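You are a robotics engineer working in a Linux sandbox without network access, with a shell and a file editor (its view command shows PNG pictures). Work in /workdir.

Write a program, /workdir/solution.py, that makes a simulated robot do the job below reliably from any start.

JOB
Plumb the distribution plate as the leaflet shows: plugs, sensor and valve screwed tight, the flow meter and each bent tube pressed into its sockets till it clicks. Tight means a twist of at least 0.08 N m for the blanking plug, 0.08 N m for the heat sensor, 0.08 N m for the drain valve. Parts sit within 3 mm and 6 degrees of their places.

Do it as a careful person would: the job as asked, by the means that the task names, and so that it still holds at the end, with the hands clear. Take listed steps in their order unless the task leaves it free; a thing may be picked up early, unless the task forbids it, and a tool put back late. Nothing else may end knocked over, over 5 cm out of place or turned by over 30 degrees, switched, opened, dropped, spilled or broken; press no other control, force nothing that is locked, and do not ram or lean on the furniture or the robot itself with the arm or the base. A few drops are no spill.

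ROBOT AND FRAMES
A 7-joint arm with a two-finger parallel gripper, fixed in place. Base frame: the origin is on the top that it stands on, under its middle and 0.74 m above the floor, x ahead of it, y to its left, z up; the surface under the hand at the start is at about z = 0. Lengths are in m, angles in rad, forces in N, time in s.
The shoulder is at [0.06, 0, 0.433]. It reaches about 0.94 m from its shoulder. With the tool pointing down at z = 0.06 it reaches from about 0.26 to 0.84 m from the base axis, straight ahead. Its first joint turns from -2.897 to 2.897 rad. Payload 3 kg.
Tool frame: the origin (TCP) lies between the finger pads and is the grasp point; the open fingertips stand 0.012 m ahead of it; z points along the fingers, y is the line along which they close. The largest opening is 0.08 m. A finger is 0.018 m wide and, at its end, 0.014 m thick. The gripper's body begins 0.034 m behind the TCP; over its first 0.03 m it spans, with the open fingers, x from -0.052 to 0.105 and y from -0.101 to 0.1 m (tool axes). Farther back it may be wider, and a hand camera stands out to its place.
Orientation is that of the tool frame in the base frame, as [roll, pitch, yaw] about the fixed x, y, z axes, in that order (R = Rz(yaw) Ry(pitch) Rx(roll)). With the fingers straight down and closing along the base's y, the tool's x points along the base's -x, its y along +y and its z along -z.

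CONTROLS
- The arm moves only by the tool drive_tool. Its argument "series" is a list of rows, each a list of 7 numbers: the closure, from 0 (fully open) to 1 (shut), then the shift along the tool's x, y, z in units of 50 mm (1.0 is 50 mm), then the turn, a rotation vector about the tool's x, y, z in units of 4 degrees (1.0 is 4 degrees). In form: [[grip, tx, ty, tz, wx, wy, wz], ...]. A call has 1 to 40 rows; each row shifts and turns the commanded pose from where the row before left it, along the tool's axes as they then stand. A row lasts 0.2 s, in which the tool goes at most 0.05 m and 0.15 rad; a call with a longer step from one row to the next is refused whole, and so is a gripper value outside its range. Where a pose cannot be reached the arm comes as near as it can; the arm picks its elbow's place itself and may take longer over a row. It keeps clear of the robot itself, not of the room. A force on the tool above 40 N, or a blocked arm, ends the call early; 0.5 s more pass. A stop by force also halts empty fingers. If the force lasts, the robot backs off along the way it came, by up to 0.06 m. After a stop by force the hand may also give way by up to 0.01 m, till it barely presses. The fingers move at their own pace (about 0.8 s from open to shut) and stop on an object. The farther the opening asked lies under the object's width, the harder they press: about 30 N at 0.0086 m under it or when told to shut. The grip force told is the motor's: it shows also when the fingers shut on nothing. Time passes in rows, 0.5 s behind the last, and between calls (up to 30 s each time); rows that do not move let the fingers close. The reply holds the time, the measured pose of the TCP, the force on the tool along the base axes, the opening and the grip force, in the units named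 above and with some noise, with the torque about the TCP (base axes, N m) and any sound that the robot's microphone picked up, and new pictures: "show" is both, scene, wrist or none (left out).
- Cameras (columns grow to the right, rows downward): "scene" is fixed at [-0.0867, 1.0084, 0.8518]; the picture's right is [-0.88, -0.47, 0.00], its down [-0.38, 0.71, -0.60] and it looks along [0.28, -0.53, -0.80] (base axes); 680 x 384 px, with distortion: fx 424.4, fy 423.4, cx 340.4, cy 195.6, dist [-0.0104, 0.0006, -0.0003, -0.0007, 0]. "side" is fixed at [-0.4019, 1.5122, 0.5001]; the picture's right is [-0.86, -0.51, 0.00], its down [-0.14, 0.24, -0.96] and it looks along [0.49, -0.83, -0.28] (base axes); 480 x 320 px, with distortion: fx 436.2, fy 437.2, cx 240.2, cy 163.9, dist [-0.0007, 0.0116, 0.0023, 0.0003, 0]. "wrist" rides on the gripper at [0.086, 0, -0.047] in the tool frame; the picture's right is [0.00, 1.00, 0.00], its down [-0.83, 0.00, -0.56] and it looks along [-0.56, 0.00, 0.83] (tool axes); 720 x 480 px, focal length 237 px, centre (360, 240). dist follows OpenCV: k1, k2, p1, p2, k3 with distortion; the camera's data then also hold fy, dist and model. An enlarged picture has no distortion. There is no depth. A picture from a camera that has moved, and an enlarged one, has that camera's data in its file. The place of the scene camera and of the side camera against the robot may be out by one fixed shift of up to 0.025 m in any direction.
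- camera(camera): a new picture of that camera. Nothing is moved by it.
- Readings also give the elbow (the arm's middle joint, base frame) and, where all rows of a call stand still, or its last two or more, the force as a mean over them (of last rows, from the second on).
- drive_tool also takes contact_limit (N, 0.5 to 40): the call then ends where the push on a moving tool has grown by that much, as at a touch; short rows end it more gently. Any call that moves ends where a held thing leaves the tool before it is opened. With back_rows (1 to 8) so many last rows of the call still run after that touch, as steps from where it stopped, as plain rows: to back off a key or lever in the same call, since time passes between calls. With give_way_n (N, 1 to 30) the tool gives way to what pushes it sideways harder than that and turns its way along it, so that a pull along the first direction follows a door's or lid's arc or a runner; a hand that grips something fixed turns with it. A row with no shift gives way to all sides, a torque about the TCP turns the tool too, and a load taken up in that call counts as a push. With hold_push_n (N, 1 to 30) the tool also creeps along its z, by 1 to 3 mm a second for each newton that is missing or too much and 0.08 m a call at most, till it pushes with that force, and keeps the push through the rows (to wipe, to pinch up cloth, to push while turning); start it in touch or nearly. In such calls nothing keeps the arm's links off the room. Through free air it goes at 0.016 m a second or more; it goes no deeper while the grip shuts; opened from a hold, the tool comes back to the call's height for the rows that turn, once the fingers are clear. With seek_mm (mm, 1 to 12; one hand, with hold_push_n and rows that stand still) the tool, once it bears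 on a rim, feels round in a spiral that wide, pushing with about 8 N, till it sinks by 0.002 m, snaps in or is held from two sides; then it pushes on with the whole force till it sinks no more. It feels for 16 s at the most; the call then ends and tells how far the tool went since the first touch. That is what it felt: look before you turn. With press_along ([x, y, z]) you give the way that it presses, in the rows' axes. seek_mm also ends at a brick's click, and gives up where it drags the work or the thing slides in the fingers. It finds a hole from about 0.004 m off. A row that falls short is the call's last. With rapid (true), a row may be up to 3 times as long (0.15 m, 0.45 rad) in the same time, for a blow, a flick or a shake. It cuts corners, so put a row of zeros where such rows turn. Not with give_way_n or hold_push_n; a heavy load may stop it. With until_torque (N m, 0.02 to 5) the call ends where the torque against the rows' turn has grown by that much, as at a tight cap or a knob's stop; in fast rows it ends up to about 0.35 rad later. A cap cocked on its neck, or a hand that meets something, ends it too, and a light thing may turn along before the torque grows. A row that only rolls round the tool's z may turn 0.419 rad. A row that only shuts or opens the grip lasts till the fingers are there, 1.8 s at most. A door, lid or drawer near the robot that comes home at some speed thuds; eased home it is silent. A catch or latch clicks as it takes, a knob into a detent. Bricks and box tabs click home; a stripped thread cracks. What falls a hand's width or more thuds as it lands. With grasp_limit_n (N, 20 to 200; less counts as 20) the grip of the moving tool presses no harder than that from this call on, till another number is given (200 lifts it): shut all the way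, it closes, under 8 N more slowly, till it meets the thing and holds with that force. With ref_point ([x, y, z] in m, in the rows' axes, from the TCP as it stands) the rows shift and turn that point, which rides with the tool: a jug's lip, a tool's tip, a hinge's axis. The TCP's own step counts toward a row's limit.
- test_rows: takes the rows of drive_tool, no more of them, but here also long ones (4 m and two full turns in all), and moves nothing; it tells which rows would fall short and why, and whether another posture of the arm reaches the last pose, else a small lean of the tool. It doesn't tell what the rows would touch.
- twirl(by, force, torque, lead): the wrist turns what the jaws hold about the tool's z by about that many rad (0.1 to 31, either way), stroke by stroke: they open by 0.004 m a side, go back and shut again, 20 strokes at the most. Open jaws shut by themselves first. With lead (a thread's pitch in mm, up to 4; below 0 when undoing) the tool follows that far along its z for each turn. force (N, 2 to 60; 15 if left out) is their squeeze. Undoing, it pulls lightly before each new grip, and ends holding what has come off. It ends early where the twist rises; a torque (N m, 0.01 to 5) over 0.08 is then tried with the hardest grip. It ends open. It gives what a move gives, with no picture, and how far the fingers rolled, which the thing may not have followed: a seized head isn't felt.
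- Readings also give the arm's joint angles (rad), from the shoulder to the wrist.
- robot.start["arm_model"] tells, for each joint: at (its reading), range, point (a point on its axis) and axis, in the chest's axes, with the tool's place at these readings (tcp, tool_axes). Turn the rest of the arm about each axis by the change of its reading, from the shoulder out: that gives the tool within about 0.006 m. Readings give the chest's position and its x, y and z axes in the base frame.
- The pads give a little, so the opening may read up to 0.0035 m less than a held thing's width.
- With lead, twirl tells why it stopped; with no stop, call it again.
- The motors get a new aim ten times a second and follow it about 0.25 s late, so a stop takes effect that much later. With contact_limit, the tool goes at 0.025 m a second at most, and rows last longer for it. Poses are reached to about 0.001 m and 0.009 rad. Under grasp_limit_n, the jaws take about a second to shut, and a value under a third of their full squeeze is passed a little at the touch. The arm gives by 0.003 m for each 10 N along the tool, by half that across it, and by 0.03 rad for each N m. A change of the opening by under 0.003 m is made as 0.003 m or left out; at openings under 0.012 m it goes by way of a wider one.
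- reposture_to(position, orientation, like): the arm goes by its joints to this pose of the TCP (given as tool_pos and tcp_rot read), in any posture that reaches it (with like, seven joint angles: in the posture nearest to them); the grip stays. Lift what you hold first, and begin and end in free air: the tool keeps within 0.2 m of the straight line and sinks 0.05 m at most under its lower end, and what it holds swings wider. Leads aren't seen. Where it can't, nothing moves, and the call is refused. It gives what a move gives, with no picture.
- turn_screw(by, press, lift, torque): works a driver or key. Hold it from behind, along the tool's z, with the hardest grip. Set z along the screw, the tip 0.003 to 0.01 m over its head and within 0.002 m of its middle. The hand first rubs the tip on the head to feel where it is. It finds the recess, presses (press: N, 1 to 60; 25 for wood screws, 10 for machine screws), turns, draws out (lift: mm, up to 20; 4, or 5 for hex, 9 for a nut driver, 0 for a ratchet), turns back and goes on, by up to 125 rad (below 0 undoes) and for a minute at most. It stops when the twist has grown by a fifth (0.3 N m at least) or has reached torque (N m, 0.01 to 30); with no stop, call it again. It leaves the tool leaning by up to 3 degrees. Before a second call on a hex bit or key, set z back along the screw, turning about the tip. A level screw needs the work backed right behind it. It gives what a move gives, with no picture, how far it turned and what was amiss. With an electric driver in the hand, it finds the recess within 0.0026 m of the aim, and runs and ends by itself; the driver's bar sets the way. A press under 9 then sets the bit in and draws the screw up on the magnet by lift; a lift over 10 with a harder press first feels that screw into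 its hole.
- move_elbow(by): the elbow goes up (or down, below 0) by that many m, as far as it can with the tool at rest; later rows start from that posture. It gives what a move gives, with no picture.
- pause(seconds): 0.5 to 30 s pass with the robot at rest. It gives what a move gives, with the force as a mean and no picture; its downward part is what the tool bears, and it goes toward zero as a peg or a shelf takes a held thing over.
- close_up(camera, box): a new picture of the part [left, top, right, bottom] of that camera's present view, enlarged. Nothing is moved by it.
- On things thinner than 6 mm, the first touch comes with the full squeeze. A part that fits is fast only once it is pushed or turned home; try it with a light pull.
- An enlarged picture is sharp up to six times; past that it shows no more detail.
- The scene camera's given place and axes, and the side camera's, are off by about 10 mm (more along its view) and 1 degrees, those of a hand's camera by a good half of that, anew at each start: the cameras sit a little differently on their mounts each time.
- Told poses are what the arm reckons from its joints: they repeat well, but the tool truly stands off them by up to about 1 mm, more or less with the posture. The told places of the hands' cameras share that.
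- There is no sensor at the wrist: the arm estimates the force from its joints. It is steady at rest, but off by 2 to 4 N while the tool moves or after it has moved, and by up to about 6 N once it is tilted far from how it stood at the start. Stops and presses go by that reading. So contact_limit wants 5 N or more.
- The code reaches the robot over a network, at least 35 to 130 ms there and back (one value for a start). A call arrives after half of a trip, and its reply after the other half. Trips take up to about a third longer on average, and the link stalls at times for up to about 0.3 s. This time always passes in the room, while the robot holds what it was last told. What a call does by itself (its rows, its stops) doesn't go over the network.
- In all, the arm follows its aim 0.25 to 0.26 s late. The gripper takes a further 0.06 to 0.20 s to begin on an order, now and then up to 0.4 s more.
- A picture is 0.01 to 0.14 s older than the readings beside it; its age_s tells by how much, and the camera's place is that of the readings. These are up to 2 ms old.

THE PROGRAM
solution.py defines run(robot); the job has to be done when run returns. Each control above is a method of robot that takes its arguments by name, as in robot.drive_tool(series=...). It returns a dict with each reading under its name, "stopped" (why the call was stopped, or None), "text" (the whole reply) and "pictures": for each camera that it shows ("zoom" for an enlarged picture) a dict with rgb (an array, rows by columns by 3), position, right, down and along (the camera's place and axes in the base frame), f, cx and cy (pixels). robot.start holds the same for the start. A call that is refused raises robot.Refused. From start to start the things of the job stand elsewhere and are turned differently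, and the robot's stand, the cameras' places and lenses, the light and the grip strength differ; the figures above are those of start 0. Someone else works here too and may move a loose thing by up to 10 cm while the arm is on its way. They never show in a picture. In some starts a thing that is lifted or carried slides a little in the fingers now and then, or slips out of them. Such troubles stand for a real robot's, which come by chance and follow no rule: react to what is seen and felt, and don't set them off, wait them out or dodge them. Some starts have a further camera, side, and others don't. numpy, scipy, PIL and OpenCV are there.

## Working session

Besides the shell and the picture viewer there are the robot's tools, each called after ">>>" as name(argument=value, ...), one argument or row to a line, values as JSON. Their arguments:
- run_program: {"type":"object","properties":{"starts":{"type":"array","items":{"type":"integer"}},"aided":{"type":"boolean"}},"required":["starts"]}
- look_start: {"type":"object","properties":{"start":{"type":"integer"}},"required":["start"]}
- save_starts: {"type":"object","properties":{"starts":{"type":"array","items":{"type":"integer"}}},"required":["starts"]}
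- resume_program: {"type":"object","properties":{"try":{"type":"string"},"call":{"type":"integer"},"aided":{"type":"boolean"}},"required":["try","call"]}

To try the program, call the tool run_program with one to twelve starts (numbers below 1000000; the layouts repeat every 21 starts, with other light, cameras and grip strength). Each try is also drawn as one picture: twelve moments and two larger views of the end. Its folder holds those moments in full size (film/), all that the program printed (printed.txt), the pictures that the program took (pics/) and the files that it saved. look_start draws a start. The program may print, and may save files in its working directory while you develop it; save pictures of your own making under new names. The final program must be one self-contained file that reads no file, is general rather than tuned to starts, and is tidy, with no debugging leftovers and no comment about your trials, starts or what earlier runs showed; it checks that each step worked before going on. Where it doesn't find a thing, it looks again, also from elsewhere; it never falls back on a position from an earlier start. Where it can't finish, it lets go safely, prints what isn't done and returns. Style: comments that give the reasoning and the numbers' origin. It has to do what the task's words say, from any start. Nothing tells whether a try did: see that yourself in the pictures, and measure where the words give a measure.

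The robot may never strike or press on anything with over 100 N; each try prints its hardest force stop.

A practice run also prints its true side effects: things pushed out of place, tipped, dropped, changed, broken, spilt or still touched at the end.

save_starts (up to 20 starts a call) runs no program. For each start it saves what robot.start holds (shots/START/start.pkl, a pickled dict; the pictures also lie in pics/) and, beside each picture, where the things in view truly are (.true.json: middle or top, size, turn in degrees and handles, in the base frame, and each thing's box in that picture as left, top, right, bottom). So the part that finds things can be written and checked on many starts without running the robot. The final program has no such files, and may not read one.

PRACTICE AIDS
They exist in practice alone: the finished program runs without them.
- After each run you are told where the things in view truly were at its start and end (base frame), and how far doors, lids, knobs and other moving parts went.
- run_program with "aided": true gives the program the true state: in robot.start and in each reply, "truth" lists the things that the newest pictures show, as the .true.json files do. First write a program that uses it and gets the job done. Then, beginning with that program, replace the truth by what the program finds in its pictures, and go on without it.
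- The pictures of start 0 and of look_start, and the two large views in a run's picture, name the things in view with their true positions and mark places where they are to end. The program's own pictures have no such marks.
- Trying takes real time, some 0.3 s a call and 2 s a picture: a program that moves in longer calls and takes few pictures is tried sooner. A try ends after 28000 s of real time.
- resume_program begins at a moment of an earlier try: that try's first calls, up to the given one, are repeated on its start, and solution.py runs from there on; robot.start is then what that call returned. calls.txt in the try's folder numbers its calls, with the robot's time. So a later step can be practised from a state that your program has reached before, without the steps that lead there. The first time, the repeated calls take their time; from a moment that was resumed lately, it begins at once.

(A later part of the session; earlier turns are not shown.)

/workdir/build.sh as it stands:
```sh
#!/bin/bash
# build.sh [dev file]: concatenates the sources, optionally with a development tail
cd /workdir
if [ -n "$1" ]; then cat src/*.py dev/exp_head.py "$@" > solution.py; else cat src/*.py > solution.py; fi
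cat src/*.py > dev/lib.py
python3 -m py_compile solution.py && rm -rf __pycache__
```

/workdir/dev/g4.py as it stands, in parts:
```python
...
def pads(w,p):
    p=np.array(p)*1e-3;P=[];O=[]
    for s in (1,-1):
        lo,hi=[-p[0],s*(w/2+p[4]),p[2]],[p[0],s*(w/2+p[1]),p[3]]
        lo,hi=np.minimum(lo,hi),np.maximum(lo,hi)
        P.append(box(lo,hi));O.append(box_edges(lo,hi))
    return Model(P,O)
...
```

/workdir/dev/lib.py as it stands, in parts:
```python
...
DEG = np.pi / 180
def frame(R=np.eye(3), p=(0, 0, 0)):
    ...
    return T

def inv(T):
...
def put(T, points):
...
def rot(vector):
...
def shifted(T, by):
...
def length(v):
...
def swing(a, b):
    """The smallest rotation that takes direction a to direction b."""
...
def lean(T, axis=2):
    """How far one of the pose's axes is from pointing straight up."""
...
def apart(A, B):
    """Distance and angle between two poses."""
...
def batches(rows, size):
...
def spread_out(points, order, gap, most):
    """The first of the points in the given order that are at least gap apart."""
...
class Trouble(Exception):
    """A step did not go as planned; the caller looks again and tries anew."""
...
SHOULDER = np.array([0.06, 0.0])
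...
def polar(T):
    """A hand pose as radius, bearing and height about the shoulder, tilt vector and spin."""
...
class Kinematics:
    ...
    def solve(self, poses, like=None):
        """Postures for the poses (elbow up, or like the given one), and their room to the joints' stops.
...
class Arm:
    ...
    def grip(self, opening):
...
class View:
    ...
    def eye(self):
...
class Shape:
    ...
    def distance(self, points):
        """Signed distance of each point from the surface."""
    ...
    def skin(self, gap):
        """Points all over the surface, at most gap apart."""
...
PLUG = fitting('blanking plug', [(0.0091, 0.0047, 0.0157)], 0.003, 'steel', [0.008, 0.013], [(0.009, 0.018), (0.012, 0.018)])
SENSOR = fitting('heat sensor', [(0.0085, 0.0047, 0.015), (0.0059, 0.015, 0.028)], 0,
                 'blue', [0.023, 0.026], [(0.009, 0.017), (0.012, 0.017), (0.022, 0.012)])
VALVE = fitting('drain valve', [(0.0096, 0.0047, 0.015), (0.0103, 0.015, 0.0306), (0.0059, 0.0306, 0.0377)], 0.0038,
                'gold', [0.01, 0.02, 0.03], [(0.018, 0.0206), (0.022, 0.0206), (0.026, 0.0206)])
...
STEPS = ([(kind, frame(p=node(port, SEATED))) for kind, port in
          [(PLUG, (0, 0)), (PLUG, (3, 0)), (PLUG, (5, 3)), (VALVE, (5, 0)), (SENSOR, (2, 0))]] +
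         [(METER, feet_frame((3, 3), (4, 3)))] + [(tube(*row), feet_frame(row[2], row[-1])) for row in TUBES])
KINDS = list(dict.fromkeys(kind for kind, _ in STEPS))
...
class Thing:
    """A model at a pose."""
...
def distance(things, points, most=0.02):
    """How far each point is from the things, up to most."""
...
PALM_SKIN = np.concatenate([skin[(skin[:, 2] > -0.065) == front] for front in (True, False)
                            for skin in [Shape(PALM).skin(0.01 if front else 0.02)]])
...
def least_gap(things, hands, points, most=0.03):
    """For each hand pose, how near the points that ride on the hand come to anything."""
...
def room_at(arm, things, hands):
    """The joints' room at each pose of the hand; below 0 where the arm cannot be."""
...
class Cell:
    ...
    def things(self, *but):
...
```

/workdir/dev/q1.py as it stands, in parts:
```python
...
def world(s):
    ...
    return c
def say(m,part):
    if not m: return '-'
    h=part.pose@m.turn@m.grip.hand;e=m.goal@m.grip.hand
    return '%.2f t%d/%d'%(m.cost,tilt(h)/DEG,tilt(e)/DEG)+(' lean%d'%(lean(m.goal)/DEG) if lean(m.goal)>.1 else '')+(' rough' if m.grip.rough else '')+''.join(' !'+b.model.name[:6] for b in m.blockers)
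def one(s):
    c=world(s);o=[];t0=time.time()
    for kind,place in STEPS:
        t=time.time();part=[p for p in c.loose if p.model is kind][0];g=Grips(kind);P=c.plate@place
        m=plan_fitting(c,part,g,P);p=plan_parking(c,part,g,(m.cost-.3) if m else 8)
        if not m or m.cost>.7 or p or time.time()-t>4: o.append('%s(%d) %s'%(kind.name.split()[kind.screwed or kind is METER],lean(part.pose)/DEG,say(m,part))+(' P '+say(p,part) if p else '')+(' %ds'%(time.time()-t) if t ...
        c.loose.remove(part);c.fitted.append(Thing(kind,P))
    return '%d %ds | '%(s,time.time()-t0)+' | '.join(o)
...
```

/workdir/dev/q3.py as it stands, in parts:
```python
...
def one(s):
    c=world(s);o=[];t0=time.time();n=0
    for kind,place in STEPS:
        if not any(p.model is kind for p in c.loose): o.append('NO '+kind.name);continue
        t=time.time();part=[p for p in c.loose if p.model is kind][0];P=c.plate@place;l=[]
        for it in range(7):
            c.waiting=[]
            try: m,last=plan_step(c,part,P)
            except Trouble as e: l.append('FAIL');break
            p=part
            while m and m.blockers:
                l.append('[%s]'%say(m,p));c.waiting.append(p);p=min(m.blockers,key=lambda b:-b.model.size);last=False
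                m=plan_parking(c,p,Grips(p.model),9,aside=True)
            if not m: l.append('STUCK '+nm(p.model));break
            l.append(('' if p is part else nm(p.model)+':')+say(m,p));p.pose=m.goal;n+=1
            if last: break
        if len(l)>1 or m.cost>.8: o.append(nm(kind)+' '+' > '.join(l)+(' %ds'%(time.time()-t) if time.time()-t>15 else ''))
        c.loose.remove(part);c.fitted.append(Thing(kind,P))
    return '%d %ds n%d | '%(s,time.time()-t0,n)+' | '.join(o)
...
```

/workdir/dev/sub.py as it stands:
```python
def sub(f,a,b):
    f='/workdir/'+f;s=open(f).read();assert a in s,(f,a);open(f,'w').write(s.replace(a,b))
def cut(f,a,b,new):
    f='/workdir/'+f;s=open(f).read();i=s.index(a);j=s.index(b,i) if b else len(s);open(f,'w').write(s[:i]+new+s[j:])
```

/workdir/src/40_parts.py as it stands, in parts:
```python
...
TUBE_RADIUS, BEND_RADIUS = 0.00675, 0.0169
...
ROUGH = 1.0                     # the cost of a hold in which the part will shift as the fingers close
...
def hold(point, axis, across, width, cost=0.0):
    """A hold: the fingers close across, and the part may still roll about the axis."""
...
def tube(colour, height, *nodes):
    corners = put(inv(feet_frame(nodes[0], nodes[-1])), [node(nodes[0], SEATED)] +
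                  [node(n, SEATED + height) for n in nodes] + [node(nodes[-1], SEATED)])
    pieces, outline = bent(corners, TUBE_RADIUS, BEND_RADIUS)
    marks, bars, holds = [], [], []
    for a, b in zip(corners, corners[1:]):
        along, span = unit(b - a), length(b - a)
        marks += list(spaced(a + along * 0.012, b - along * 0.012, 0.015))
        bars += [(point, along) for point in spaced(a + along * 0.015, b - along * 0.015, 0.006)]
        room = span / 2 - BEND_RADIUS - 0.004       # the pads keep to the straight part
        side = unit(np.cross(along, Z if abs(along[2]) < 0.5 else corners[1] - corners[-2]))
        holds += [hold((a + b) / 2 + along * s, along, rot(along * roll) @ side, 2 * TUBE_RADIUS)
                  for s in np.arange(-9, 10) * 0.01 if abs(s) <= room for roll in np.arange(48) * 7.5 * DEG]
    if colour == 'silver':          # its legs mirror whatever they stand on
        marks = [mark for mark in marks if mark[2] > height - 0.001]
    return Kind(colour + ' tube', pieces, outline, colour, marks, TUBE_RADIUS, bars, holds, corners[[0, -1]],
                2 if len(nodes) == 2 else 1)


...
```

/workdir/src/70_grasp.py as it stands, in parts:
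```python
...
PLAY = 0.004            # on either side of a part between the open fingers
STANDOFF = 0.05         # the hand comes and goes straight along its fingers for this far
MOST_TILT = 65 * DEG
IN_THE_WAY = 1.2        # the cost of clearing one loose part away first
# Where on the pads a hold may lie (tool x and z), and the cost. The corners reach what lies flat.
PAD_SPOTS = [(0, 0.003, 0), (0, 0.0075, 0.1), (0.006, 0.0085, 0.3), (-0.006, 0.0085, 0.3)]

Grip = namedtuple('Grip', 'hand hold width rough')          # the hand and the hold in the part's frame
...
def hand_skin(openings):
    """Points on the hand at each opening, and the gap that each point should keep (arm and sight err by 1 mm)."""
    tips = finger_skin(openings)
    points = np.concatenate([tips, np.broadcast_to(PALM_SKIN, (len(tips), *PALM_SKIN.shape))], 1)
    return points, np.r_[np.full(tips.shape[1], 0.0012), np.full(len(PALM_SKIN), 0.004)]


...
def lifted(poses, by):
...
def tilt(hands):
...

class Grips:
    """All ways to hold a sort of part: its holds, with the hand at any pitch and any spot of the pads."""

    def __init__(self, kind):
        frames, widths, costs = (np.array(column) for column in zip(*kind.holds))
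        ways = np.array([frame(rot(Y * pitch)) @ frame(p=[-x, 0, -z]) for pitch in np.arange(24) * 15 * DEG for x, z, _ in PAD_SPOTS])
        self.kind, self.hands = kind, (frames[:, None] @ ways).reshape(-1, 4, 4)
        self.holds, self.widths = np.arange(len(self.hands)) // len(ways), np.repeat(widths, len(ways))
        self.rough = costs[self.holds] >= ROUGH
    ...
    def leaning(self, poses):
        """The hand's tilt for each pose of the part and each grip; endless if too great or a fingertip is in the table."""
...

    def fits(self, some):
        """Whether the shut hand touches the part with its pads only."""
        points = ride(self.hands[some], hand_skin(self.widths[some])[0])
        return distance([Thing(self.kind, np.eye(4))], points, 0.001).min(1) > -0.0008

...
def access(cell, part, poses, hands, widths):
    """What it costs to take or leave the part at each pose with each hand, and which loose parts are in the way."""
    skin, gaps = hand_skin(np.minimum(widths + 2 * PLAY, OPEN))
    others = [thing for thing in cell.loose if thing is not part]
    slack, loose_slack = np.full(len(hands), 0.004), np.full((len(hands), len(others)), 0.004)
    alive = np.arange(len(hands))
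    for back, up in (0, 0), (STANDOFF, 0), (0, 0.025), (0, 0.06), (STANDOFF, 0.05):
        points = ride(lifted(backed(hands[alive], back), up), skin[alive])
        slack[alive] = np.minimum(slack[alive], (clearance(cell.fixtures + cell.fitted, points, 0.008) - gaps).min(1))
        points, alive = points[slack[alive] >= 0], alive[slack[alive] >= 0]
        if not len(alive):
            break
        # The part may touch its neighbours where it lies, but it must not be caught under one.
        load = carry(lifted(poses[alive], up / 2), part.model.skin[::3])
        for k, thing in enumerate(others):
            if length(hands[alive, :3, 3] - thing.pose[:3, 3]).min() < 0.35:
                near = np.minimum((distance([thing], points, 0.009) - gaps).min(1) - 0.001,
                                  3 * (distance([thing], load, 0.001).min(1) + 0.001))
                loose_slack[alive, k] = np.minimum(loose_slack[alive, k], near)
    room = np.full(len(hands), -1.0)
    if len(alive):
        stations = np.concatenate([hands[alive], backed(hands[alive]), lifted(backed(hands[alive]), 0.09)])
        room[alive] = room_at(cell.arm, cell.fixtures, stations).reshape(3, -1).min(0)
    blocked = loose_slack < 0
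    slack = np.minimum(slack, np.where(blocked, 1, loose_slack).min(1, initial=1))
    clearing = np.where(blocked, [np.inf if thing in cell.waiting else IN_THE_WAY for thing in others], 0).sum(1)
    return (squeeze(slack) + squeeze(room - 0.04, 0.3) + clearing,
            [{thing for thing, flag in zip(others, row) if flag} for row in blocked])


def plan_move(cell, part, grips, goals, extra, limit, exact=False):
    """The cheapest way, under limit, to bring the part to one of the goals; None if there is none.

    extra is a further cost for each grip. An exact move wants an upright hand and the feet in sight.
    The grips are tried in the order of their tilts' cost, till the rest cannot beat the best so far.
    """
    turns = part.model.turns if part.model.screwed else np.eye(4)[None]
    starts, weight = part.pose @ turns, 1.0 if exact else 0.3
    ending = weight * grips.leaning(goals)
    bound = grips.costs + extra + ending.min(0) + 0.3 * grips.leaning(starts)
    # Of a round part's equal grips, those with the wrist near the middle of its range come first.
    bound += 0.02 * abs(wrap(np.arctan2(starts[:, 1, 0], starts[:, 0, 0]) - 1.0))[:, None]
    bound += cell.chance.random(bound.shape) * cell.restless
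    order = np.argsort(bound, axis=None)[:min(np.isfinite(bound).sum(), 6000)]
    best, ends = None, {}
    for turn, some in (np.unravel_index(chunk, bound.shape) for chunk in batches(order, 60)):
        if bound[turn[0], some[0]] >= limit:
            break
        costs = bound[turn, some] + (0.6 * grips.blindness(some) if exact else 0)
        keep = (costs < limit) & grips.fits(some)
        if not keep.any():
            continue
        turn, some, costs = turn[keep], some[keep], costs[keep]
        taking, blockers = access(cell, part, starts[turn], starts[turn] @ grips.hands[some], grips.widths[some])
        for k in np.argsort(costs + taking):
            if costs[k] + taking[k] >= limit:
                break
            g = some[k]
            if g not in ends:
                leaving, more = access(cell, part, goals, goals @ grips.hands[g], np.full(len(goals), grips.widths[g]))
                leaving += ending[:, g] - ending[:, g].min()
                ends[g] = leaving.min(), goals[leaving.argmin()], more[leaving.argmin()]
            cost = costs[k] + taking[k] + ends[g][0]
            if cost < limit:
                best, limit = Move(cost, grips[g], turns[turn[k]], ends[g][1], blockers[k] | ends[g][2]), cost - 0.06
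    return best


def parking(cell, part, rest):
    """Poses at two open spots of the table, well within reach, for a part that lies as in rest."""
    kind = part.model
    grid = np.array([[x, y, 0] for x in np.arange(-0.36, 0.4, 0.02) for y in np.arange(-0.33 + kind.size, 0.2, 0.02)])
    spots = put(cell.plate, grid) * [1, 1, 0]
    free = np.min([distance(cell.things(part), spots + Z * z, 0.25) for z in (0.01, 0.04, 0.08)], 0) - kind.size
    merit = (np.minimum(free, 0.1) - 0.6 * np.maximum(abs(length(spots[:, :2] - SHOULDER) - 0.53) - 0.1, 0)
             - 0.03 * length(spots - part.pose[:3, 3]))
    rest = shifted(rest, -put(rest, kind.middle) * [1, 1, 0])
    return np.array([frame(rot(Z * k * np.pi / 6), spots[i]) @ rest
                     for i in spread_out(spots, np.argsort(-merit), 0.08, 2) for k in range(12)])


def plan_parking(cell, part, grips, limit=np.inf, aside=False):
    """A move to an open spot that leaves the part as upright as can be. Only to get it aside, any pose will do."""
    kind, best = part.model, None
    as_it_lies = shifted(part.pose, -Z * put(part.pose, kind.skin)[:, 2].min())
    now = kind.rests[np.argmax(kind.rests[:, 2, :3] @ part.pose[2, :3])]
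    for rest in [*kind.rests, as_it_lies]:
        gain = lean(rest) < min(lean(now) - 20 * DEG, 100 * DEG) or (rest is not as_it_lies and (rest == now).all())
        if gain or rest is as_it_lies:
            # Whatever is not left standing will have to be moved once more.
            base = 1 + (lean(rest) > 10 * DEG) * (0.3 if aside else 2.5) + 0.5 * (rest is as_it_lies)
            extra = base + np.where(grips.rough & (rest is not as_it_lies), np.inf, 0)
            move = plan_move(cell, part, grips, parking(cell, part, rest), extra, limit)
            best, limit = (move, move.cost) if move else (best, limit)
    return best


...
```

```bash
cd /workdir; cat > dev/s1.py <<'EOF'
from sub import *
F='src/70_grasp.py'
cut(F,'class Grips:','    def fits(','''def leaning(ups, widths):
    """The tilts of hands, given the third rows of their poses; endless if too great or if the hand is in the table."""
    angle = np.arccos(np.clip(-ups[:, 2], -1, 1))
    tip = ups[:, 3] + 0.012 * ups[:, 2] - 0.009 * abs(ups[:, 0]) - (widths / 2 + PLAY + 0.014) * abs(ups[:, 1])
    angle[(angle > MOST_TILT) | (tip < TIP_GAP)] = np.inf
    for some in batches(np.flatnonzero(np.isfinite(angle)), 10000):
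        angle[some[(ups[some, :3] @ PALM_CORNERS.T).min(1) + ups[some, 3] < PALM_GAP]] = np.inf
    return angle


class Grips:
    """All ways to take a part where it is: its holds, with the hand at any pitch and any spot of the pads.

    A round part counts as lying in any of its turns, which begin with a level x axis.
    """

    def __init__(self, part):
        kind, self.part, self.turns = part.model, part, np.eye(4)[None]
        if kind.screwed:
            self.turns = frame(rot(Z * np.arctan2(-part.pose[2, 0], part.pose[2, 1]))) @ kind.turns
        frames, widths, costs = (np.array(column) for column in zip(*kind.holds))
        # To stand up what lies takes nearly all the pitch that the hand's shape allows.
        pitches = np.arange(0, 360, 5 if lean(part.pose) > 10 * DEG else 7.5 if kind.screwed else 15) * DEG
        ways = np.array([frame(rot(Y * pitch)) @ frame(p=[-x, 0, -z]) for pitch in pitches for x, z, _ in PAD_SPOTS])
        tilts = np.array([leaning((up @ frames @ ways).transpose(1, 0, 2).reshape(-1, 4), np.repeat(widths, len(ways)))
                          for up in (part.pose @ self.turns)[:, 2]])
        usable = np.flatnonzero(np.isfinite(tilts).any(0))
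        holds, way = np.divmod(usable, len(ways))
        self.tilts, self.hands = tilts[:, usable], frames[holds] @ ways[way]
        self.holds, self.widths, self.rough = holds, widths[holds], costs[holds] >= ROUGH
        lever = length((frames[:, :3, 3] - kind.skin.mean(0))[:, :2])
        self.costs = (costs + 3 * lever)[holds] + np.array(PAD_SPOTS)[way % len(PAD_SPOTS), 2]
        self.kind, self.starts = kind, part.pose @ self.turns

    def __getitem__(self, i):
        return Grip(self.hands[i], self.kind.holds[self.holds[i]][0], self.widths[i], self.rough[i])

    def axial(self):
        """The grips in which a roll of the hand turns the part about its own axis."""
        return (tilt(self.hands) < DEG) & (length(self.hands[:, :2, 3]) < 0.001) & ~self.rough

''')
sub(F,"np.r_[np.full(tips.shape[1], 0.0012), np.full(len(PALM_SKIN), 0.004)]","np.r_[np.full(tips.shape[1], TIP_GAP), np.full(len(PALM_SKIN), PALM_GAP)]")
sub(F,"and the gap that each point should keep (arm and sight err by 1 mm).","and the gap that each point should keep.")
sub(F,"MOST_TILT = 65 * DEG\n","MOST_TILT = 65 * DEG\nTIP_GAP, PALM_GAP = 0.0012, 0.0035      # arm and sight err by about 1 mm; the palm's shape is less sure\nPALM_CORNERS = PALM_SKIN[ConvexHull(PALM_SKIN).vertices]\n")
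cut(F,'def plan_move(','    best, ends','''def plan_move(cell, grips, goals, extra, limit, exact=False):
    """The cheapest way, under limit, to bring a part to one of the goals; None if there is none.

    extra is a further cost for each grip. An exact move wants an upright hand and the feet in sight.
    The grips are tried in the order of their tilts' cost, till the rest cannot beat the best so far.
    """
    part, starts = grips.part, grips.starts
    if not len(goals) or np.min(extra, initial=np.inf) >= limit:
        return None
    ending = leaning(goals[0, 2] @ grips.hands, grips.widths)       # the goals differ in spot and heading only
    bound = grips.costs + extra + (1.0 if exact else 0.3) * ending + 0.3 * grips.tilts
    bound += cell.chance.random(bound.shape) * cell.restless
    order = np.argsort(bound, axis=None)[:min(np.isfinite(bound).sum(), 9000)]
''')
sub(F,"                leaving += ending[:, g] - ending[:, g].min()\n","")
sub(F,"turns[turn[k]]","grips.turns[turn[k]]")
cut(F,'def plan_parking(',None,'''def on_table(kind, pose):
    return shifted(pose, -Z * put(pose, kind.skin)[:, 2].min())


def height_of_weight(kind, pose):
    return put(on_table(kind, pose), kind.skin.mean(0))[2]


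def landings(kind, rest):
    """A rest, and leaning poses from which the part rocks into it with a third to spare; each with a cost."""
    poses = [(rest, 0)]
    for side in 1, -1:
        for angle in side * np.array([6, 12, 18]) * DEG:
            near, nearer = (height_of_weight(kind, rest @ frame(rot(X * angle * k))) for k in (1.6, 1.4))
            if near <= nearer:
                break
            poses.append((on_table(kind, rest @ frame(rot(X * angle))), 0.4 + 2 * abs(angle)))
    return sorted(poses, key=lambda row: row[1])


def cheapest(cell, grips, options, limit):
    """The best move among the options, which are goals with a further cost for each grip."""
    best = None
    for goals, extra in options:
        best = plan_move(cell, grips, goals, extra, best.cost if best else limit) or best
    return best


def plan_fitting(cell, grips, place):
    """The move that takes a part to its place at once, if one is to be had."""
    extra = np.where(grips.axial(), 0, np.inf) if grips.kind.screwed else 0
    return plan_move(cell, grips, place @ grips.kind.turns, extra, 5, exact=True)


def plan_standing(cell, grips, limit=9):
    """A move that stands a part up at an open spot, if it can stand."""
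    kind, extra = grips.kind, np.where(grips.rough, np.inf, 1.0)
    options = landings(kind, kind.rests[0]) if lean(kind.rests[0]) < DEG else []
    return cheapest(cell, grips, ((parking(cell, grips.part, pose), extra + cost) for pose, cost in options), limit)


def plan_lying(cell, grips, limit, useful=lambda pose: True):
    """A move that lays a part down at an open spot, in a pose that is useful."""
    kind, now = grips.kind, on_table(grips.kind, grips.part.pose)
    rests = [rest for rest in kind.rests if DEG < lean(rest) < 100 * DEG]
    rests.sort(key=lambda rest: -rest[2, :3] @ now[2, :3])
    options = [(now, 1.5)] if height_of_weight(kind, now) < height_of_weight(kind, rests[0]) + 0.008 else []
    options += [(pose, np.where(grips.rough, np.inf, 1.5 + cost)) for rest in rests[:2] for pose, cost in landings(kind, rest)]
    for pose, extra in options:
        goals = parking(cell, grips.part, pose)
        for _ in range(8):
            move = plan_move(cell, grips, goals, extra, limit)
            if not move:
                break
            if useful(move.goal):
                return move
            goals = goals[[apart(goal, move.goal)[1] > 40 * DEG or apart(goal, move.goal)[0] > 0.07 for goal in goals]]
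    return None


def plan_aside(cell, part):
    """A move that takes a part out of the way."""
    grips = Grips(part)
    move = plan_standing(cell, grips) or plan_lying(cell, grips, 9)
    if not move:
        raise Trouble(f'no way to move the {part.model.name} aside')
    return move


def plan_step(cell, part, place):
    """The next move toward fitting a part, and whether it is the last: else it is parked for a better grip."""
    def grips_at(pose):
        grips = Grips(Thing(part.model, pose))
        grips.part = part
        return grips

    def useful(pose):
        settled = max(part.model.rests, key=lambda rest: rest[2, :3] @ pose[2, :3])
        pose = pose @ frame(swing(settled[2, :3], pose[2, :3]))
        grips = grips_at(on_table(part.model, pose))
        return lean(settled) < DEG or plan_standing(cell, grips, 3) or plan_fitting(cell, grips, place)

    grips = Grips(part)
    direct = plan_fitting(cell, grips, place)
    parked = plan_standing(cell, grips, direct.cost - 0.1 if direct else 9)
    if direct and parked:
        later = plan_fitting(cell, grips_at(parked.goal), place)
        if not later or parked.cost + later.cost > direct.cost:
            parked = None
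    if not (direct or parked) or (parked or direct).blockers:
        parked = plan_lying(cell, grips, (parked or direct).cost - 1.5 if parked or direct else 9, useful) or parked
    if not (direct or parked):
        raise Trouble(f'no way to take hold of the {part.model.name}')
    return parked or direct, not parked
''')
sub(F,"np.inf if thing in cell.waiting else IN_THE_WAY for thing in others]","np.inf if thing in cell.waiting else IN_THE_WAY + 2 * lean(thing.model.rests[0]) for thing in others]")
cut('src/40_parts.py',"        room = span / 2","    if colour == 'silver'",'''        if abs(along[2]) < 0.5:                     # the pads keep to the straight part
            side, spots = np.cross(along, Z), [(a + b) / 2 + along * s for s in np.arange(-9, 10) * 0.01
                                               if abs(s) <= span / 2 - BEND_RADIUS - 0.004]
        else:
            side, spots = X, [a * [1, 1, 0] + Z * z for z in np.arange(height - BEND_RADIUS, 0.02, -0.012)]
        holds += [hold(spot, along, rot(along * roll) @ side, 2 * TUBE_RADIUS)
                  for spot in spots for roll in np.arange(48) * 7.5 * DEG]
''')
sub('dev/q3.py',"m=plan_parking(c,p,Grips(p.model),9,aside=True)","try: m=plan_aside(c,p)\n                except Trouble: m=None")
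sub('dev/q3.py',"if len(l)>1 or m.cost>.8","if len(l)>1 or l==['FAIL'] or m.cost>.8")
sub('dev/q3.py',"p.pose=m.goal;","p.pose=m.goal if last else settle(p.model,m.goal);")
sub('dev/q1.py',"def say(","def settle(kind,pose):\n    r=max(kind.rests,key=lambda rest: rest[2, :3] @ pose[2, :3]);return on_table(kind,pose @ frame(swing(r[2, :3], pose[2, :3])))\ndef say(")
sub('dev/q4.py',"g=Grips(kind);","")
EOF
cd dev; python3 s1.py; cd ..; ./build.sh; cd dev; time timeout 560 python3 q4.py
```

```text
blanking plug 56 0s 1.6 1.6 1.5 1.5 1.6 1.6 1.7 1.6 1.6 1.6 1.6 1.6
blanking plug 90 0s 2.7/11 2.7/11 2.7/11 2.7/11 2.7/11 1.6/90 1.6/90 1.6/90 2.7/11 2.7/11 2.7/11 2.9/17
blanking plug 180 9s - - - - - - - - - - - -
drain valve 87 0s 1.9 1.9 1.9 1.9 1.9 2.7/6 1.6/87 2.7/6 1.9 1.9 1.9 1.9
drain valve 180 0s 3.0/99 3.0/99 3.0/99 3.0/99 3.0/99 3.0/99 3.0/99 3.0/99 3.0/99 3.0/99 3.0/99 3.0/99
heat sensor 90 0s 2.6/11 2.6/11 2.6/11 2.6/11 2.6/11 3.3/12 3.5/12 3.3/12 2.6/11 2.6/11 2.6/11 2.6/11
heat sensor 180 2s 3.0/102 3.0/102 3.0/102 3.0/102 3.0/102 3.0/102 3.0/102 3.0/102 3.0/102 3.0/102 3.0/102 3.0/102multiprocessing.pool.RemoteTraceback: 
"""
Traceback (most recent call last):
  File "/workdir/dev/q4.py", line 7, in one
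    try: m,last=plan_step(c,part,P);o.append('%.1f%s'%(m.cost,'F' if last else '/%d'%(lean(m.goal)/DEG) if lean(m.goal)>.1 else ''))
                ~~~~~~~~~^^^^^^^^^^
  File "/workdir/dev/lib.py", line 1673, in plan_step
    direct = plan_fitting(cell, grips, place)
  File "/workdir/dev/lib.py", line 1621, in plan_fitting
    return plan_move(cell, grips, place @ grips.kind.turns, extra, 5, exact=True)
  File "/workdir/dev/lib.py", line 1548, in plan_move
    if not len(goals) or np.min(extra, initial=np.inf) >= limit:
                         ~~~~~~^^^^^^^^^^^^^^^^^^^^^^^
OverflowError: cannot convert float infinity to integer
"""

The above exception was the direct cause of the following exception:

Traceback (most recent call last):
  File "/workdir/dev/q4.py", line 10, in <module>
    for r in pmap(one,[(0,1),(0,2),(0,3),(1,1),(1,2),(2,1),(2,2),(3,5),(3,3),(4,1),(6,1),(7,1),(9,1),(10,0),(10,1),(10,2),(10,4)]): print(r,flush=True)
             ~~~~^^^^^^^^^^^^^^^^^^^^^^^^^^^^^^^^^^^^^^^^^^^^^^^^^^^^^^^^^^^^^^^^^^^^^^^^^^^^^^^^^^^^^^^^^^^^^^^^^^^^^^^^^^^^^^^^^
  File "/workdir/dev/util.py", line 55, in pmap
    for r in p.imap(f,xs): yield r
             ~~~~~~^^^^^^
OverflowError: cannot convert float infinity to integer

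real	2m3.011s
user	2m42.248s
sys	0m7.917s
```

```bash
cd /workdir; cat > dev/s1.py <<'EOF'
from sub import *
F='src/70_grasp.py'
sub(F,"if grips.kind.screwed else 0\n","if grips.kind.screwed else 0.0\n")
sub(F,"""    options += [(pose, np.where(grips.rough, np.inf, 1.5 + cost)) for rest in rests[:2] for pose, cost in landings(kind, rest)]
""","""    options += [(lifted(pose, drop), np.where(grips.rough, np.inf, 1.5 + cost)) for drop in (0, 0.007)
                for rest in rests[:2] for pose, cost in landings(kind, rest)]
""")
sub('dev/q4.py',"(0,1),(0,2),(0,3),(1,1),(1,2),(2,1),(2,2),","(0,3),")
EOF
cd dev; python3 s1.py; cd ..; ./build.sh; cd dev; time timeout 570 python3 q4.py
```

```text
blanking plug 180 8s 3.4/108 3.4/108 3.4/108 3.4/108 3.4/108 3.4/108 3.4/108 3.4/108 3.4/108 3.4/108 3.4/108 3.4/108
flow meter 90 0s 1.7/90 2.8/5 1.3F 1.3F 1.3F 1.3F 1.3F 1.3F 1.3F 1.3F 2.4/5 1.7/90
flow meter 78 0s 0.7F 0.7F 0.7F 0.7F 0.7F 0.7F 0.7F 1.0F 1.4 1.5 1.5 0.7F
real	9m30.011s
user	0m0.467s
sys	0m0.049s
```

```bash
cd /workdir/dev; pkill -f q4.py; cat > q5.py <<'EOF'
from q1 import *
import cProfile,pstats,lib
kind=KINDS[int(sys.argv[1])];rest=kind.rests[int(sys.argv[2])];c=world(22);part=Thing(kind,frame(p=[.3,.3,0]));c.loose=[part]
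P=c.plate@[p for k,p in STEPS if k is kind][0];part.pose=parking(c,part,rest)[int(sys.argv[3])]
def f():
    t=time.time();g=Grips(part);print(len(g.hands),time.time()-t)
    t=time.time();m=plan_fitting(c,g,P);print(say(m,part),time.time()-t)
    for pose,cost in landings(kind,kind.rests[0]):
        t=time.time();e=leaning(pose[2]@g.hands,g.widths);ok=np.flatnonzero(np.isfinite(e));m=plan_move(c,g,parking(c,part,pose),1+cost,9);print(round(lean(pose)/DEG),len(ok),g.fits(ok[:500]).sum() if len(ok) else 0,say(m,part),time.time()-t)
cProfile.run('f()','/tmp/p');pstats.Stats('/tmp/p').sort_stats('cumtime').print_stats(12)
EOF
timeout 200 python3 q5.py 4 1 4 | cut -c1-150 | grep -v '^$'
```

```text
280 0.010865211486816406
- 0.0029630661010742188Traceback (most recent call last):
  File "/workdir/dev/q5.py", line 10, in <module>
    cProfile.run('f()','/tmp/p');pstats.Stats('/tmp/p').sort_stats('cumtime').print_stats(12)
    ~~~~~~~~~~~~^^^^^^^^^^^^^^^^
    return _pyprofile._Utils(Profile).run(statement, filename, sort)
           ~~~~~~~~~~~~~~~~~~~~~~~~~~~~~~^^^^^^^^^^^^^^^^^^^^^^^^^^^
    prof.run(statement)
    ~~~~~~~~^^^^^^^^^^^
    return self.runctx(cmd, dict, dict)
           ~~~~~~~~~~~^^^^^^^^^^^^^^^^^
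    exec(cmd, globals, locals)
    ~~~~^^^^^^^^^^^^^^^^^^^^^^
  File "<string>", line 1, in <module>
  File "/workdir/dev/q5.py", line 9, in f
    t=time.time();e=leaning(pose[2]@g.hands,g.widths);ok=np.flatnonzero(np.isfinite(e));m=plan_move(c,g,parking(c,part,pose),1+cost,9);print(round(lean(pose)/DEG),len(ok),g.fits(ok[:500]).sum() if len(ok) else 0,say(m,part),time.time()-t)
                                                                                          ~~~~~~~~~^^^^^^^^^^^^^^^^^^^^^^^^^^^^^^^^^^^
  File "/workdir/dev/lib.py", line 1548, in plan_move
    if not len(goals) or np.min(extra, initial=np.inf) >= limit:
                         ~~~~~~^^^^^^^^^^^^^^^^^^^^^^^
    return _wrapreduction(a, np.minimum, 'min', axis, None, out,
                          keepdims=keepdims, initial=initial, where=where)
    return ufunc.reduce(obj, axis, dtype, out, **passkwargs)
           ~~~~~~~~~~~~^^^^^^^^^^^^^^^^^^^^^^^^^^^^^^^^^^^^^
OverflowError: cannot convert float infinity to integer
```

```bash
cd /workdir/dev; python3 -c "
from sub import *
sub('src/70_grasp.py','np.min(extra, initial=np.inf) >= limit','np.all(extra >= limit)')"; ../build.sh; timeout 200 python3 q5.py 4 1 4 | cut -c1-150 | grep -v '^$' | head -12;  python3 - <<'EOF'
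from q1 import *
kind=KINDS[4];part=Thing(kind,kind.rests[1]);g=Grips(part)
H=part.pose@g.hands
leg=np.array([abs(kind.holds[h][0][2,0])>.5 for h in g.holds])
print(leg.sum(),sorted(set(np.round(g.tilts[0][leg]/DEG))), part.pose[2,3])
print(PALM_CORNERS[PALM_CORNERS[:,2]>-.07]*1e3)
EOF
```

```text
280 0.010098934173583984
- 0.0025861263275146484
0 0 0 - 0.009023904800415039
6 0 0 - 0.008610010147094727
6 2 0 - 0.009398698806762695
Thu Dec 24 09:04:27 2026    /tmp/p
         8981 function calls in 0.041 seconds
   Ordered by: cumulative time
   List reduced from 163 to 12 due to restriction <12>
   ncalls  tottime  percall  cumtime  percall filename:lineno(function)
        1    0.000    0.000    0.041    0.041 {built-in method builtins.exec}
        1    0.000    0.000    0.040    0.040 <string>:1(<module>)
80 [np.float64(0.0), np.float64(5.0), np.float64(10.0), np.float64(15.0), np.float64(20.0), np.float64(25.0), np.float64(30.0), np.float64(35.0), np.float64(40.0), np.float64(45.0), np.float64(50.0)] 0.006403612261840968
[[ -20.   -102.    -34.  ]
 [  20.   -102.    -34.  ]
 [ -20.    102.    -34.  ]
 [  20.    102.    -34.  ]
 [ -32.    -80.    -60.  ]
 [ -32.     80.    -60.  ]
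 [ -53.    -16.    -43.  ]
 [ -53.     16.    -43.  ]
 [ 112.75  -14.    -61.98]
 [  98.15  -14.    -40.47]
 [ 112.75   14.    -61.98]
 [  98.15   14.    -40.47]]
```

```bash
cd /workdir; cat > dev/s1.py <<'EOF'
from sub import *
F='src/70_grasp.py'
cut(F,'def landings(','def cheapest(','''def landings(kind, rest):
    """Poses in which a part can be let go so that it ends in the rest, each with a cost.

    The hand cannot pitch by a full quarter turn close to the table. So the part may still lean, by
    two thirds of the angle at which it would tip, and may fall the last few mm.
    """
    poses = [(rest, 0)]
    for side in 1, -1:
        for angle in side * np.array([3, 6, 12, 18]) * DEG:
            near, nearer = (height_of_weight(kind, rest @ frame(rot(X * angle * k))) for k in (1.6, 1.4))
            if near <= nearer:
                break
            poses.append((on_table(kind, rest @ frame(rot(X * angle))), 0.2 + 2 * abs(angle)))
    return sorted([(lifted(pose, drop), cost + 120 * drop) for pose, cost in poses for drop in (0, 0.003, 0.006)],
                  key=lambda row: row[1])


''')
cut(F,'def cheapest(','def plan_fitting(','')
cut(F,'def plan_standing(','def plan_aside(','''def plan_standing(cell, grips, limit=9):
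    """A move that stands a part up at an open spot, if it can stand."""
    kind, best = grips.kind, None
    if lean(kind.rests[0]) < DEG and limit > 1:
        spots = open_spots(cell, grips.part)
        for pose, cost in landings(kind, kind.rests[0])[:1 if lean(grips.starts[0]) < 10 * DEG else None]:
            extra = np.where(grips.rough, np.inf, 1 + cost)
            best = plan_move(cell, grips, parking(kind, pose, spots), extra, best.cost - 0.1 if best else limit) or best
    return best


def plan_lying(cell, grips, limit, useful=lambda pose: True):
    """A move that lays a part down at an open spot, in a pose that is useful."""
    kind, now = grips.kind, on_table(grips.kind, grips.starts[0])
    rests = sorted([rest for rest in kind.rests if 60 * DEG < lean(rest) < 100 * DEG], key=lambda rest: -rest[2, :3] @ now[2, :3])
    options = [(pose, np.where(grips.rough, np.inf, 1.5 + cost)) for rest in rests[:2] for pose, cost in landings(kind, rest)]
    if lean(now) < 120 * DEG and height_of_weight(kind, now) < height_of_weight(kind, rests[0]) + 0.008:
        options.insert(0, (lifted(now, 0.002), 1.5))
    spots, tries = open_spots(cell, grips.part), 0
    for pose, extra in options:
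        goals = parking(kind, pose, spots)
        while tries < 12 and (move := plan_move(cell, grips, goals, extra, limit)):
            if useful(move.goal):
                return move
            tries += 1
            goals = goals[(np.array([apart(goal, move.goal) for goal in goals]) > [0.07, 40 * DEG]).any(1)]
    return None


''')
cut(F,'def parking(','def on_table(','''def open_spots(cell, part):
    """Two spots of the table with much room round them, well within reach."""
    size = part.model.size
    grid = np.array([[x, y, 0] for x in np.arange(-0.36, 0.4, 0.02) for y in np.arange(-0.33 + size, 0.2, 0.02)])
    spots = put(cell.plate, grid) * [1, 1, 0]
    free = np.min([distance(cell.things(part), spots + Z * z, 0.25) for z in (0.01, 0.04, 0.08)], 0) - size
    merit = (np.minimum(free, 0.1) - 0.6 * np.maximum(abs(length(spots[:, :2] - SHOULDER) - 0.53) - 0.1, 0)
             - 0.03 * length(spots - part.pose[:3, 3]))
    return spots[spread_out(spots, np.argsort(-merit), 0.08, 2)]


def parking(kind, pose, spots):
    """The pose, with the part's middle over each spot, at all headings."""
    pose = shifted(pose, -put(pose, kind.middle) * [1, 1, 0])
    return np.array([frame(rot(Z * k * np.pi / 6), spot) @ pose for spot in spots for k in range(12)])


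''')
sub('src/40_parts.py',"for z in np.arange(height - BEND_RADIUS, 0.02, -0.012)]","for z in height - BEND_RADIUS - np.array([0, 0.004, 0.012, 0.024])\n                              if z > 0.015]")
for f in 'q4','q5':
    sub('dev/%s.py'%f,'parking(c,part,rest)','parking(kind,rest,open_spots(c,part))')
sub('dev/q5.py','parking(c,part,pose)','parking(kind,pose,open_spots(c,part))')
sub('dev/q4.py',"[:12]:","[:12:2]:");sub('dev/q4.py',"/12)","/6)");sub('dev/q4.py',"(3,5),(3,3),","(5,1),")
sub('dev/q4.py',"else '')","else '')+('^%d'%(put(m.goal,kind.skin)[:,2].min()*1e3+.5) if not last else '')")
EOF
cd dev; python3 s1.py; cd ..; ./build.sh; cd dev; time timeout 500 python3 q4.py
```

```text
blanking plug 180 0s 4.0/108^6 4.0/108^6 4.0/108^6 4.0/108^6 4.0/108^6 4.0/108^6
white tube 90 0s - 3.1/5^3 3.1/5^3 3.1/5^3 3.1/5^3 3.1/5^3
blue tube 90 0s 3.2/6^3 3.2/6^3 3.2/6^3 - 3.2/6^3 3.2/6^3
red tube 90 0s 1.9/90^2 2.1F 2.1F 2.1F 2.1F 2.1F
green tube 90 0s 1.9/90^2 1.9F 1.9F 1.9F 1.9F 1.9F
silver tube 90 0s 1.9/90^2 2.5F 2.0F 2.0F 2.0F 2.0F
orange tube 64 1s 0.8F 0.8F 0.8F 1.2F 0.9F 0.8F
orange tube 81 0s 0.9F 0.9F 1.0F 1.2F 1.2F 0.9F
orange tube 90 2s 1.6/90^2 1.6/90^2 1.2F 1.2F 1.2F 1.2F
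orange tube 113 3s - - - - - -
real	0m41.633s
user	1m6.119s
sys	0m0.617s
```

```bash
cd /workdir/dev; python3 -c "
from sub import *
sub('src/70_grasp.py','plan_standing(cell, grips, 3)','plan_standing(cell, grips, 4.5)')"; ../build.sh; time timeout 570 python3 q3.py
```

```text
21 35s n19 | plug 1.35 t14/14 > 0.26 t0/0 | valve [5.11 t37/37 !orange] > orange:1.96 t55/9 lean64 > 1.65 t37/37 > 0.27 t0/0 21s | meter [3.05 t4/4 lean90 !red tu] > red:1.07 t0/0 > 1.85 t4/4 lean90 > 3.47 t19/64 lean5 > 0.09 t0/0 | orange 0.85 t51/15
22 12s n14 | plug [1.46 t0/0 !gold t] > gold:1.00 t0/0 > 0.26 t0/0
23 46s n21 | plug 1.48 t22/22 > [1.46 t0/0 !gold t] > gold:1.00 t0/0 > 0.26 t0/0 | plug 1.66 t7/7 > 0.26 t0/0 | plug 1.37 t14/15 > 0.26 t0/0 | valve [5.13 t37/37 !orange] > orange:1.97 t52/25 lean64 > 1.67 t37/37 > 0.45 t0/0 23s | sensor 1.77 t30/29 > 0.11 t0/0 | meter 1.72 t1/1 lean88 > 1.78 t50/39 | orange 0.83 t51/23
24 10s n14 | plug 2.16 t30/29 > 0.26 t0/0
25 29s n19 | valve [5.14 t44/44 !orange] > orange:2.05 t52/25 lean64 > 1.68 t44/44 > 1.00 t0/0 > 1.00 t0/0 > 1.00 t0/0 > 1.00 t0/0 > 1.00 t0/0 22s | orange 0.97 t37/37
26 26s n17 | plug 1.42 t15/14 > 0.26 t0/0 | plug 1.59 t22/22 > 0.26 t0/0 | plug 1.53 t22/22 > 0.26 t0/0 | meter [3.66 t0/0 !orange] > orange:1.68 t8/3 lean64 > 0.20 t0/0 15s | orange 0.85 t31/33
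27 13s n19 | plug [5.30 t15/15 !orange] > orange:1.96 t55/9 lean64 > 1.84 t15/15 > 0.26 t0/0 | plug 2.06 t0/0 lean90 > 2.77 t24/46 lean18 > 0.26 t0/0 | meter 1.83 t2/2 lean92 > 1.80 t30/60 > 0.09 t0/0 | orange 0.85 t51/15
28 31s n20 | valve [4.94 t37/37 !orange] > orange:2.02 t64/9 lean64 > 1.48 t37/37 > 1.00 t0/0 > 1.00 t0/0 > 1.00 t0/0 > 1.00 t0/0 > 1.00 t0/0 20s | sensor 1.42 t14/14 > 0.17 t0/0 | orange 0.83 t51/23
29 14s n17 | plug [4.20 t13/52 lean12 !white ] > white:1.03 t0/0 > 3.00 t13/52 lean12 > 0.26 t0/0 | valve 1.38 t30/29 > 0.45 t0/0 | sensor 1.45 t14/15 > 0.11 t0/0
30 11s n16 | plug [1.47 t0/0 !red tu] > red:1.15 t0/0 > 0.27 t0/0 | plug 1.51 t22/22 > 0.26 t0/0 | meter 2.02 t25/64 > 0.09 t0/0
31 11s n17 | plug 1.70 t22/22 > 0.26 t0/0 | valve 1.51 t37/37 > 0.40 t0/0 | sensor 1.59 t30/29 > 0.11 t0/0 | meter 3.10 t20/64 lean5 > 0.09 t0/0 | orange 0.85 t56/21
32 26s n18 | plug FAIL | plug FAIL | valve 1.42 t12/29 > 1.00 t0/0 > 1.00 t0/0 > 1.00 t0/0 > 1.00 t0/0 > 1.00 t0/0 > 1.00 t0/0 | sensor 1.49 t22/22 > 0.12 t0/0 | orange 1.17 t30/39
33 31s n21 | valve 1.30 t22/22 > 1.00 t0/0 > 1.00 t0/0 > 1.00 t0/0 > 1.00 t0/0 > 1.00 t0/0 > 1.00 t0/0 | blue [5.94 t59/60 !orange] > orange:2.00 t52/25 lean64 > 2.48 t59/60 > 0.24 t0/0 | orange 0.96 t46/20
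35 10s n16 | plug 1.50 t22/22 > 0.26 t0/0 | sensor 1.83 t30/29 > 0.11 t0/0 | meter 2.03 t26/64 > 0.09 t0/0
36 20s n13 | plug [1.74 t18/0 !drain ] > STUCK valve | plug 1.55 t22/22 > 0.26 t0/0 | valve FAIL | sensor 1.82 t30/29 > 0.11 t0/0
37 12s n16 | plug 1.70 t22/22 > 0.26 t0/0 | plug 1.47 t14/15 > 0.26 t0/0 | valve 1.93 t30/29 > 0.39 t0/0
38 14s n17 | plug 1.77 t37/37 > 0.26 t0/0 | plug 1.49 t22/22 > 0.26 t0/0 | valve 1.32 t22/22 > 0.39 t0/0 | meter 1.78 t2/2 lean93 > 1.33 t49/39
39 15s n16 | plug 1.78 t44/44 > 0.26 t0/0 | plug 1.60 t30/29 > 0.26 t0/0 | valve 1.74 t30/29 > 0.27 t0/0
40 9s n15 | plug [1.46 t0/0 !gold t] > gold:1.00 t0/0 > 0.26 t0/0 | plug 2.03 t30/29 > 0.26 t0/0
41 8s n14 | plug 1.44 t15/14 > 0.26 t0/0
real	3m18.565s
user	6m25.657s
sys	0m4.640s
```

```bash
cd /workdir/dev; cat > q6.py <<'EOF'
from q2 import *
def axial(k):
    g=Grips(Thing(k,frame(p=[.4,0,.1])));ax=np.flatnonzero(g.axial());return g.hands[ax[g.fits(ax)]]
print([axial(k)[:,2,3]*1e3 for k in (PLUG,SENSOR,VALVE)])
for s in 25,28,32,33:
    c=world(s);T=c.plate@STEPS[3][1];H=axial(VALVE)[0];hs=np.array([T@t@H for t in VALVE.turns])
    print(s,'r',polar(T)[0].round(3),T[:3,3],[room_at(c.arm,c.fixtures,lifted(hs,z)).max().round(2) for z in (0,.05,.14)],'gap',least_gap(c.fixtures,hs,PALM_SKIN).max(),least_gap(c.fixtures,hs,PALM_SKIN).min(), c.arm.joints.solve(hs[:1])[0])
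print(c.arm.joints.low,c.arm.joints.high)
for s in 32,36:
    c=world(s)
    for p in c.loose:
        if p.model.screwed: print(s,p.model.name,put(inv(c.plate),p.pose[:3,3])*1e3,p.pose[:3,3]*1e3,polar(p.pose)[0].round(3),(c.plate[:3,:3].T@p.pose[:3,2]))
    print([put(inv(c.plate),f.pose[:3,3])*1e3 for f in c.fixtures[3:]])
EOF
python3 q6.py
```

```text
[array([12. , 16.5, 15. , 19.5]), array([12. , 16.5, 15. , 19.5, 29.5]), array([21. , 25.5, 25. , 29.5, 29. , 33.5])]
25 r 0.267 [0.19 0.23 0.03] [np.float64(-1.0), np.float64(-1.0), np.float64(-1.0)] gap 0.005052099391416598 -0.018460362978648816 [[ 1.04  0.62  0.    2.92  0.   -0.4  -2.11]]
28 r 0.242 [0.3  0.02 0.03] [np.float64(-1.0), np.float64(-1.0), np.float64(-1.0)] gap 0.03 0.03 [[ 0.1   0.64 -0.    2.97 -0.   -0.47 -2.26]]
32 r 0.258 [0.3  0.1  0.03] [np.float64(-1.0), np.float64(-1.0), np.float64(-1.0)] gap 0.03 0.03 [[ 0.38  0.63  0.    2.94  0.   -0.42 -1.98]]
33 r 0.282 [0.34 0.06 0.03] [np.float64(0.15), np.float64(0.06), np.float64(-1.0)] gap 0.03 0.03 [[ 0.22  0.6   0.    2.88  0.   -0.35 -2.14]]
[-2.86 -1.73 -2.86  0.1  -2.86 -0.58 -3.65] [2.86 1.73 2.86 3.04 2.86 3.12 2.08]
32 blanking plug [209.66 -35.54   0.03] [268.   8.   0.] 0.208 [-0. -0.  1.]
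32 blanking plug [166.53  -5.13   0.03] [320.  17.   0.] 0.261 [-0. -0.  1.]
32 blanking plug [163.73 171.65   0.12] [ 447. -106.    0.] 0.401 [-0. -0.  1.]
32 heat sensor [453.62  44.33   0.14] [ 152. -221.    0.] 0.239 [-0. -0.  1.]
32 drain valve [169.4   84.57   4.88] [381.41 -48.45   4.8 ] 0.325 [0.3  0.02 0.95]
[array([  3.52, 214.75,   0.15]), array([-276.78,   10.11,   -0.01]), array([280.04,  55.36,  -0.03]), array([283.1 , -79.56,   0.  ])]
36 blanking plug [177.55 -71.14   2.05] [ 277.79 -198.93    2.09] 0.295 [-0.32 -0.    0.95]
36 blanking plug [274.47 255.89  -0.11] [ 181. -526.    0.] 0.54 [0. 0. 1.]
36 blanking plug [429.36 -20.17  -0.11] [  26. -250.    0.] 0.252 [0. 0. 1.]
36 heat sensor [325.34 -80.13   4.93] [ 130. -190.    5.] 0.202 [0. 0. 1.]
36 drain valve [167.16 -20.35   9.71] [ 288.2  -249.72    9.76] 0.338 [ 0.56 -0.83  0.01]
[array([-26.36, 205.64,   0.11]), array([-276.66,   10.18,   -0.03]), array([280.06,  54.87,  -0.05]), array([285.97, -79.82,   0.  ])]
```

>>> look_start(
  start=25,
)

```text
t: 0.0
tool_pos: [0.3241, 0.4421, 0.3136]
tcp_rot: [3.14, 0.0, -3.142]
ft_force: [0.0, 0.0, 0.0]
ft_torque: [0.0, 0.0, 0.0]
grip_width: 0.0802
gripper_force: 0.0
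joint angles: [1.031, 0.065, 0.0, 2.32, 0.0, 0.756, 1.031]
elbow: [0.113, 0.088, 0.7429]
chest position: [-0.0, 0.0001, 0.433]
chest axes: [[1.0, 0.0, 0.0], [0.0, 1.0, 0.0], [0.0, 0.0, 1.0]]
pictures: runs/020_start25/pics/000_scene.png, runs/020_start25/pics/000_wrist.png, runs/020_start25/pics/000_side.png
```

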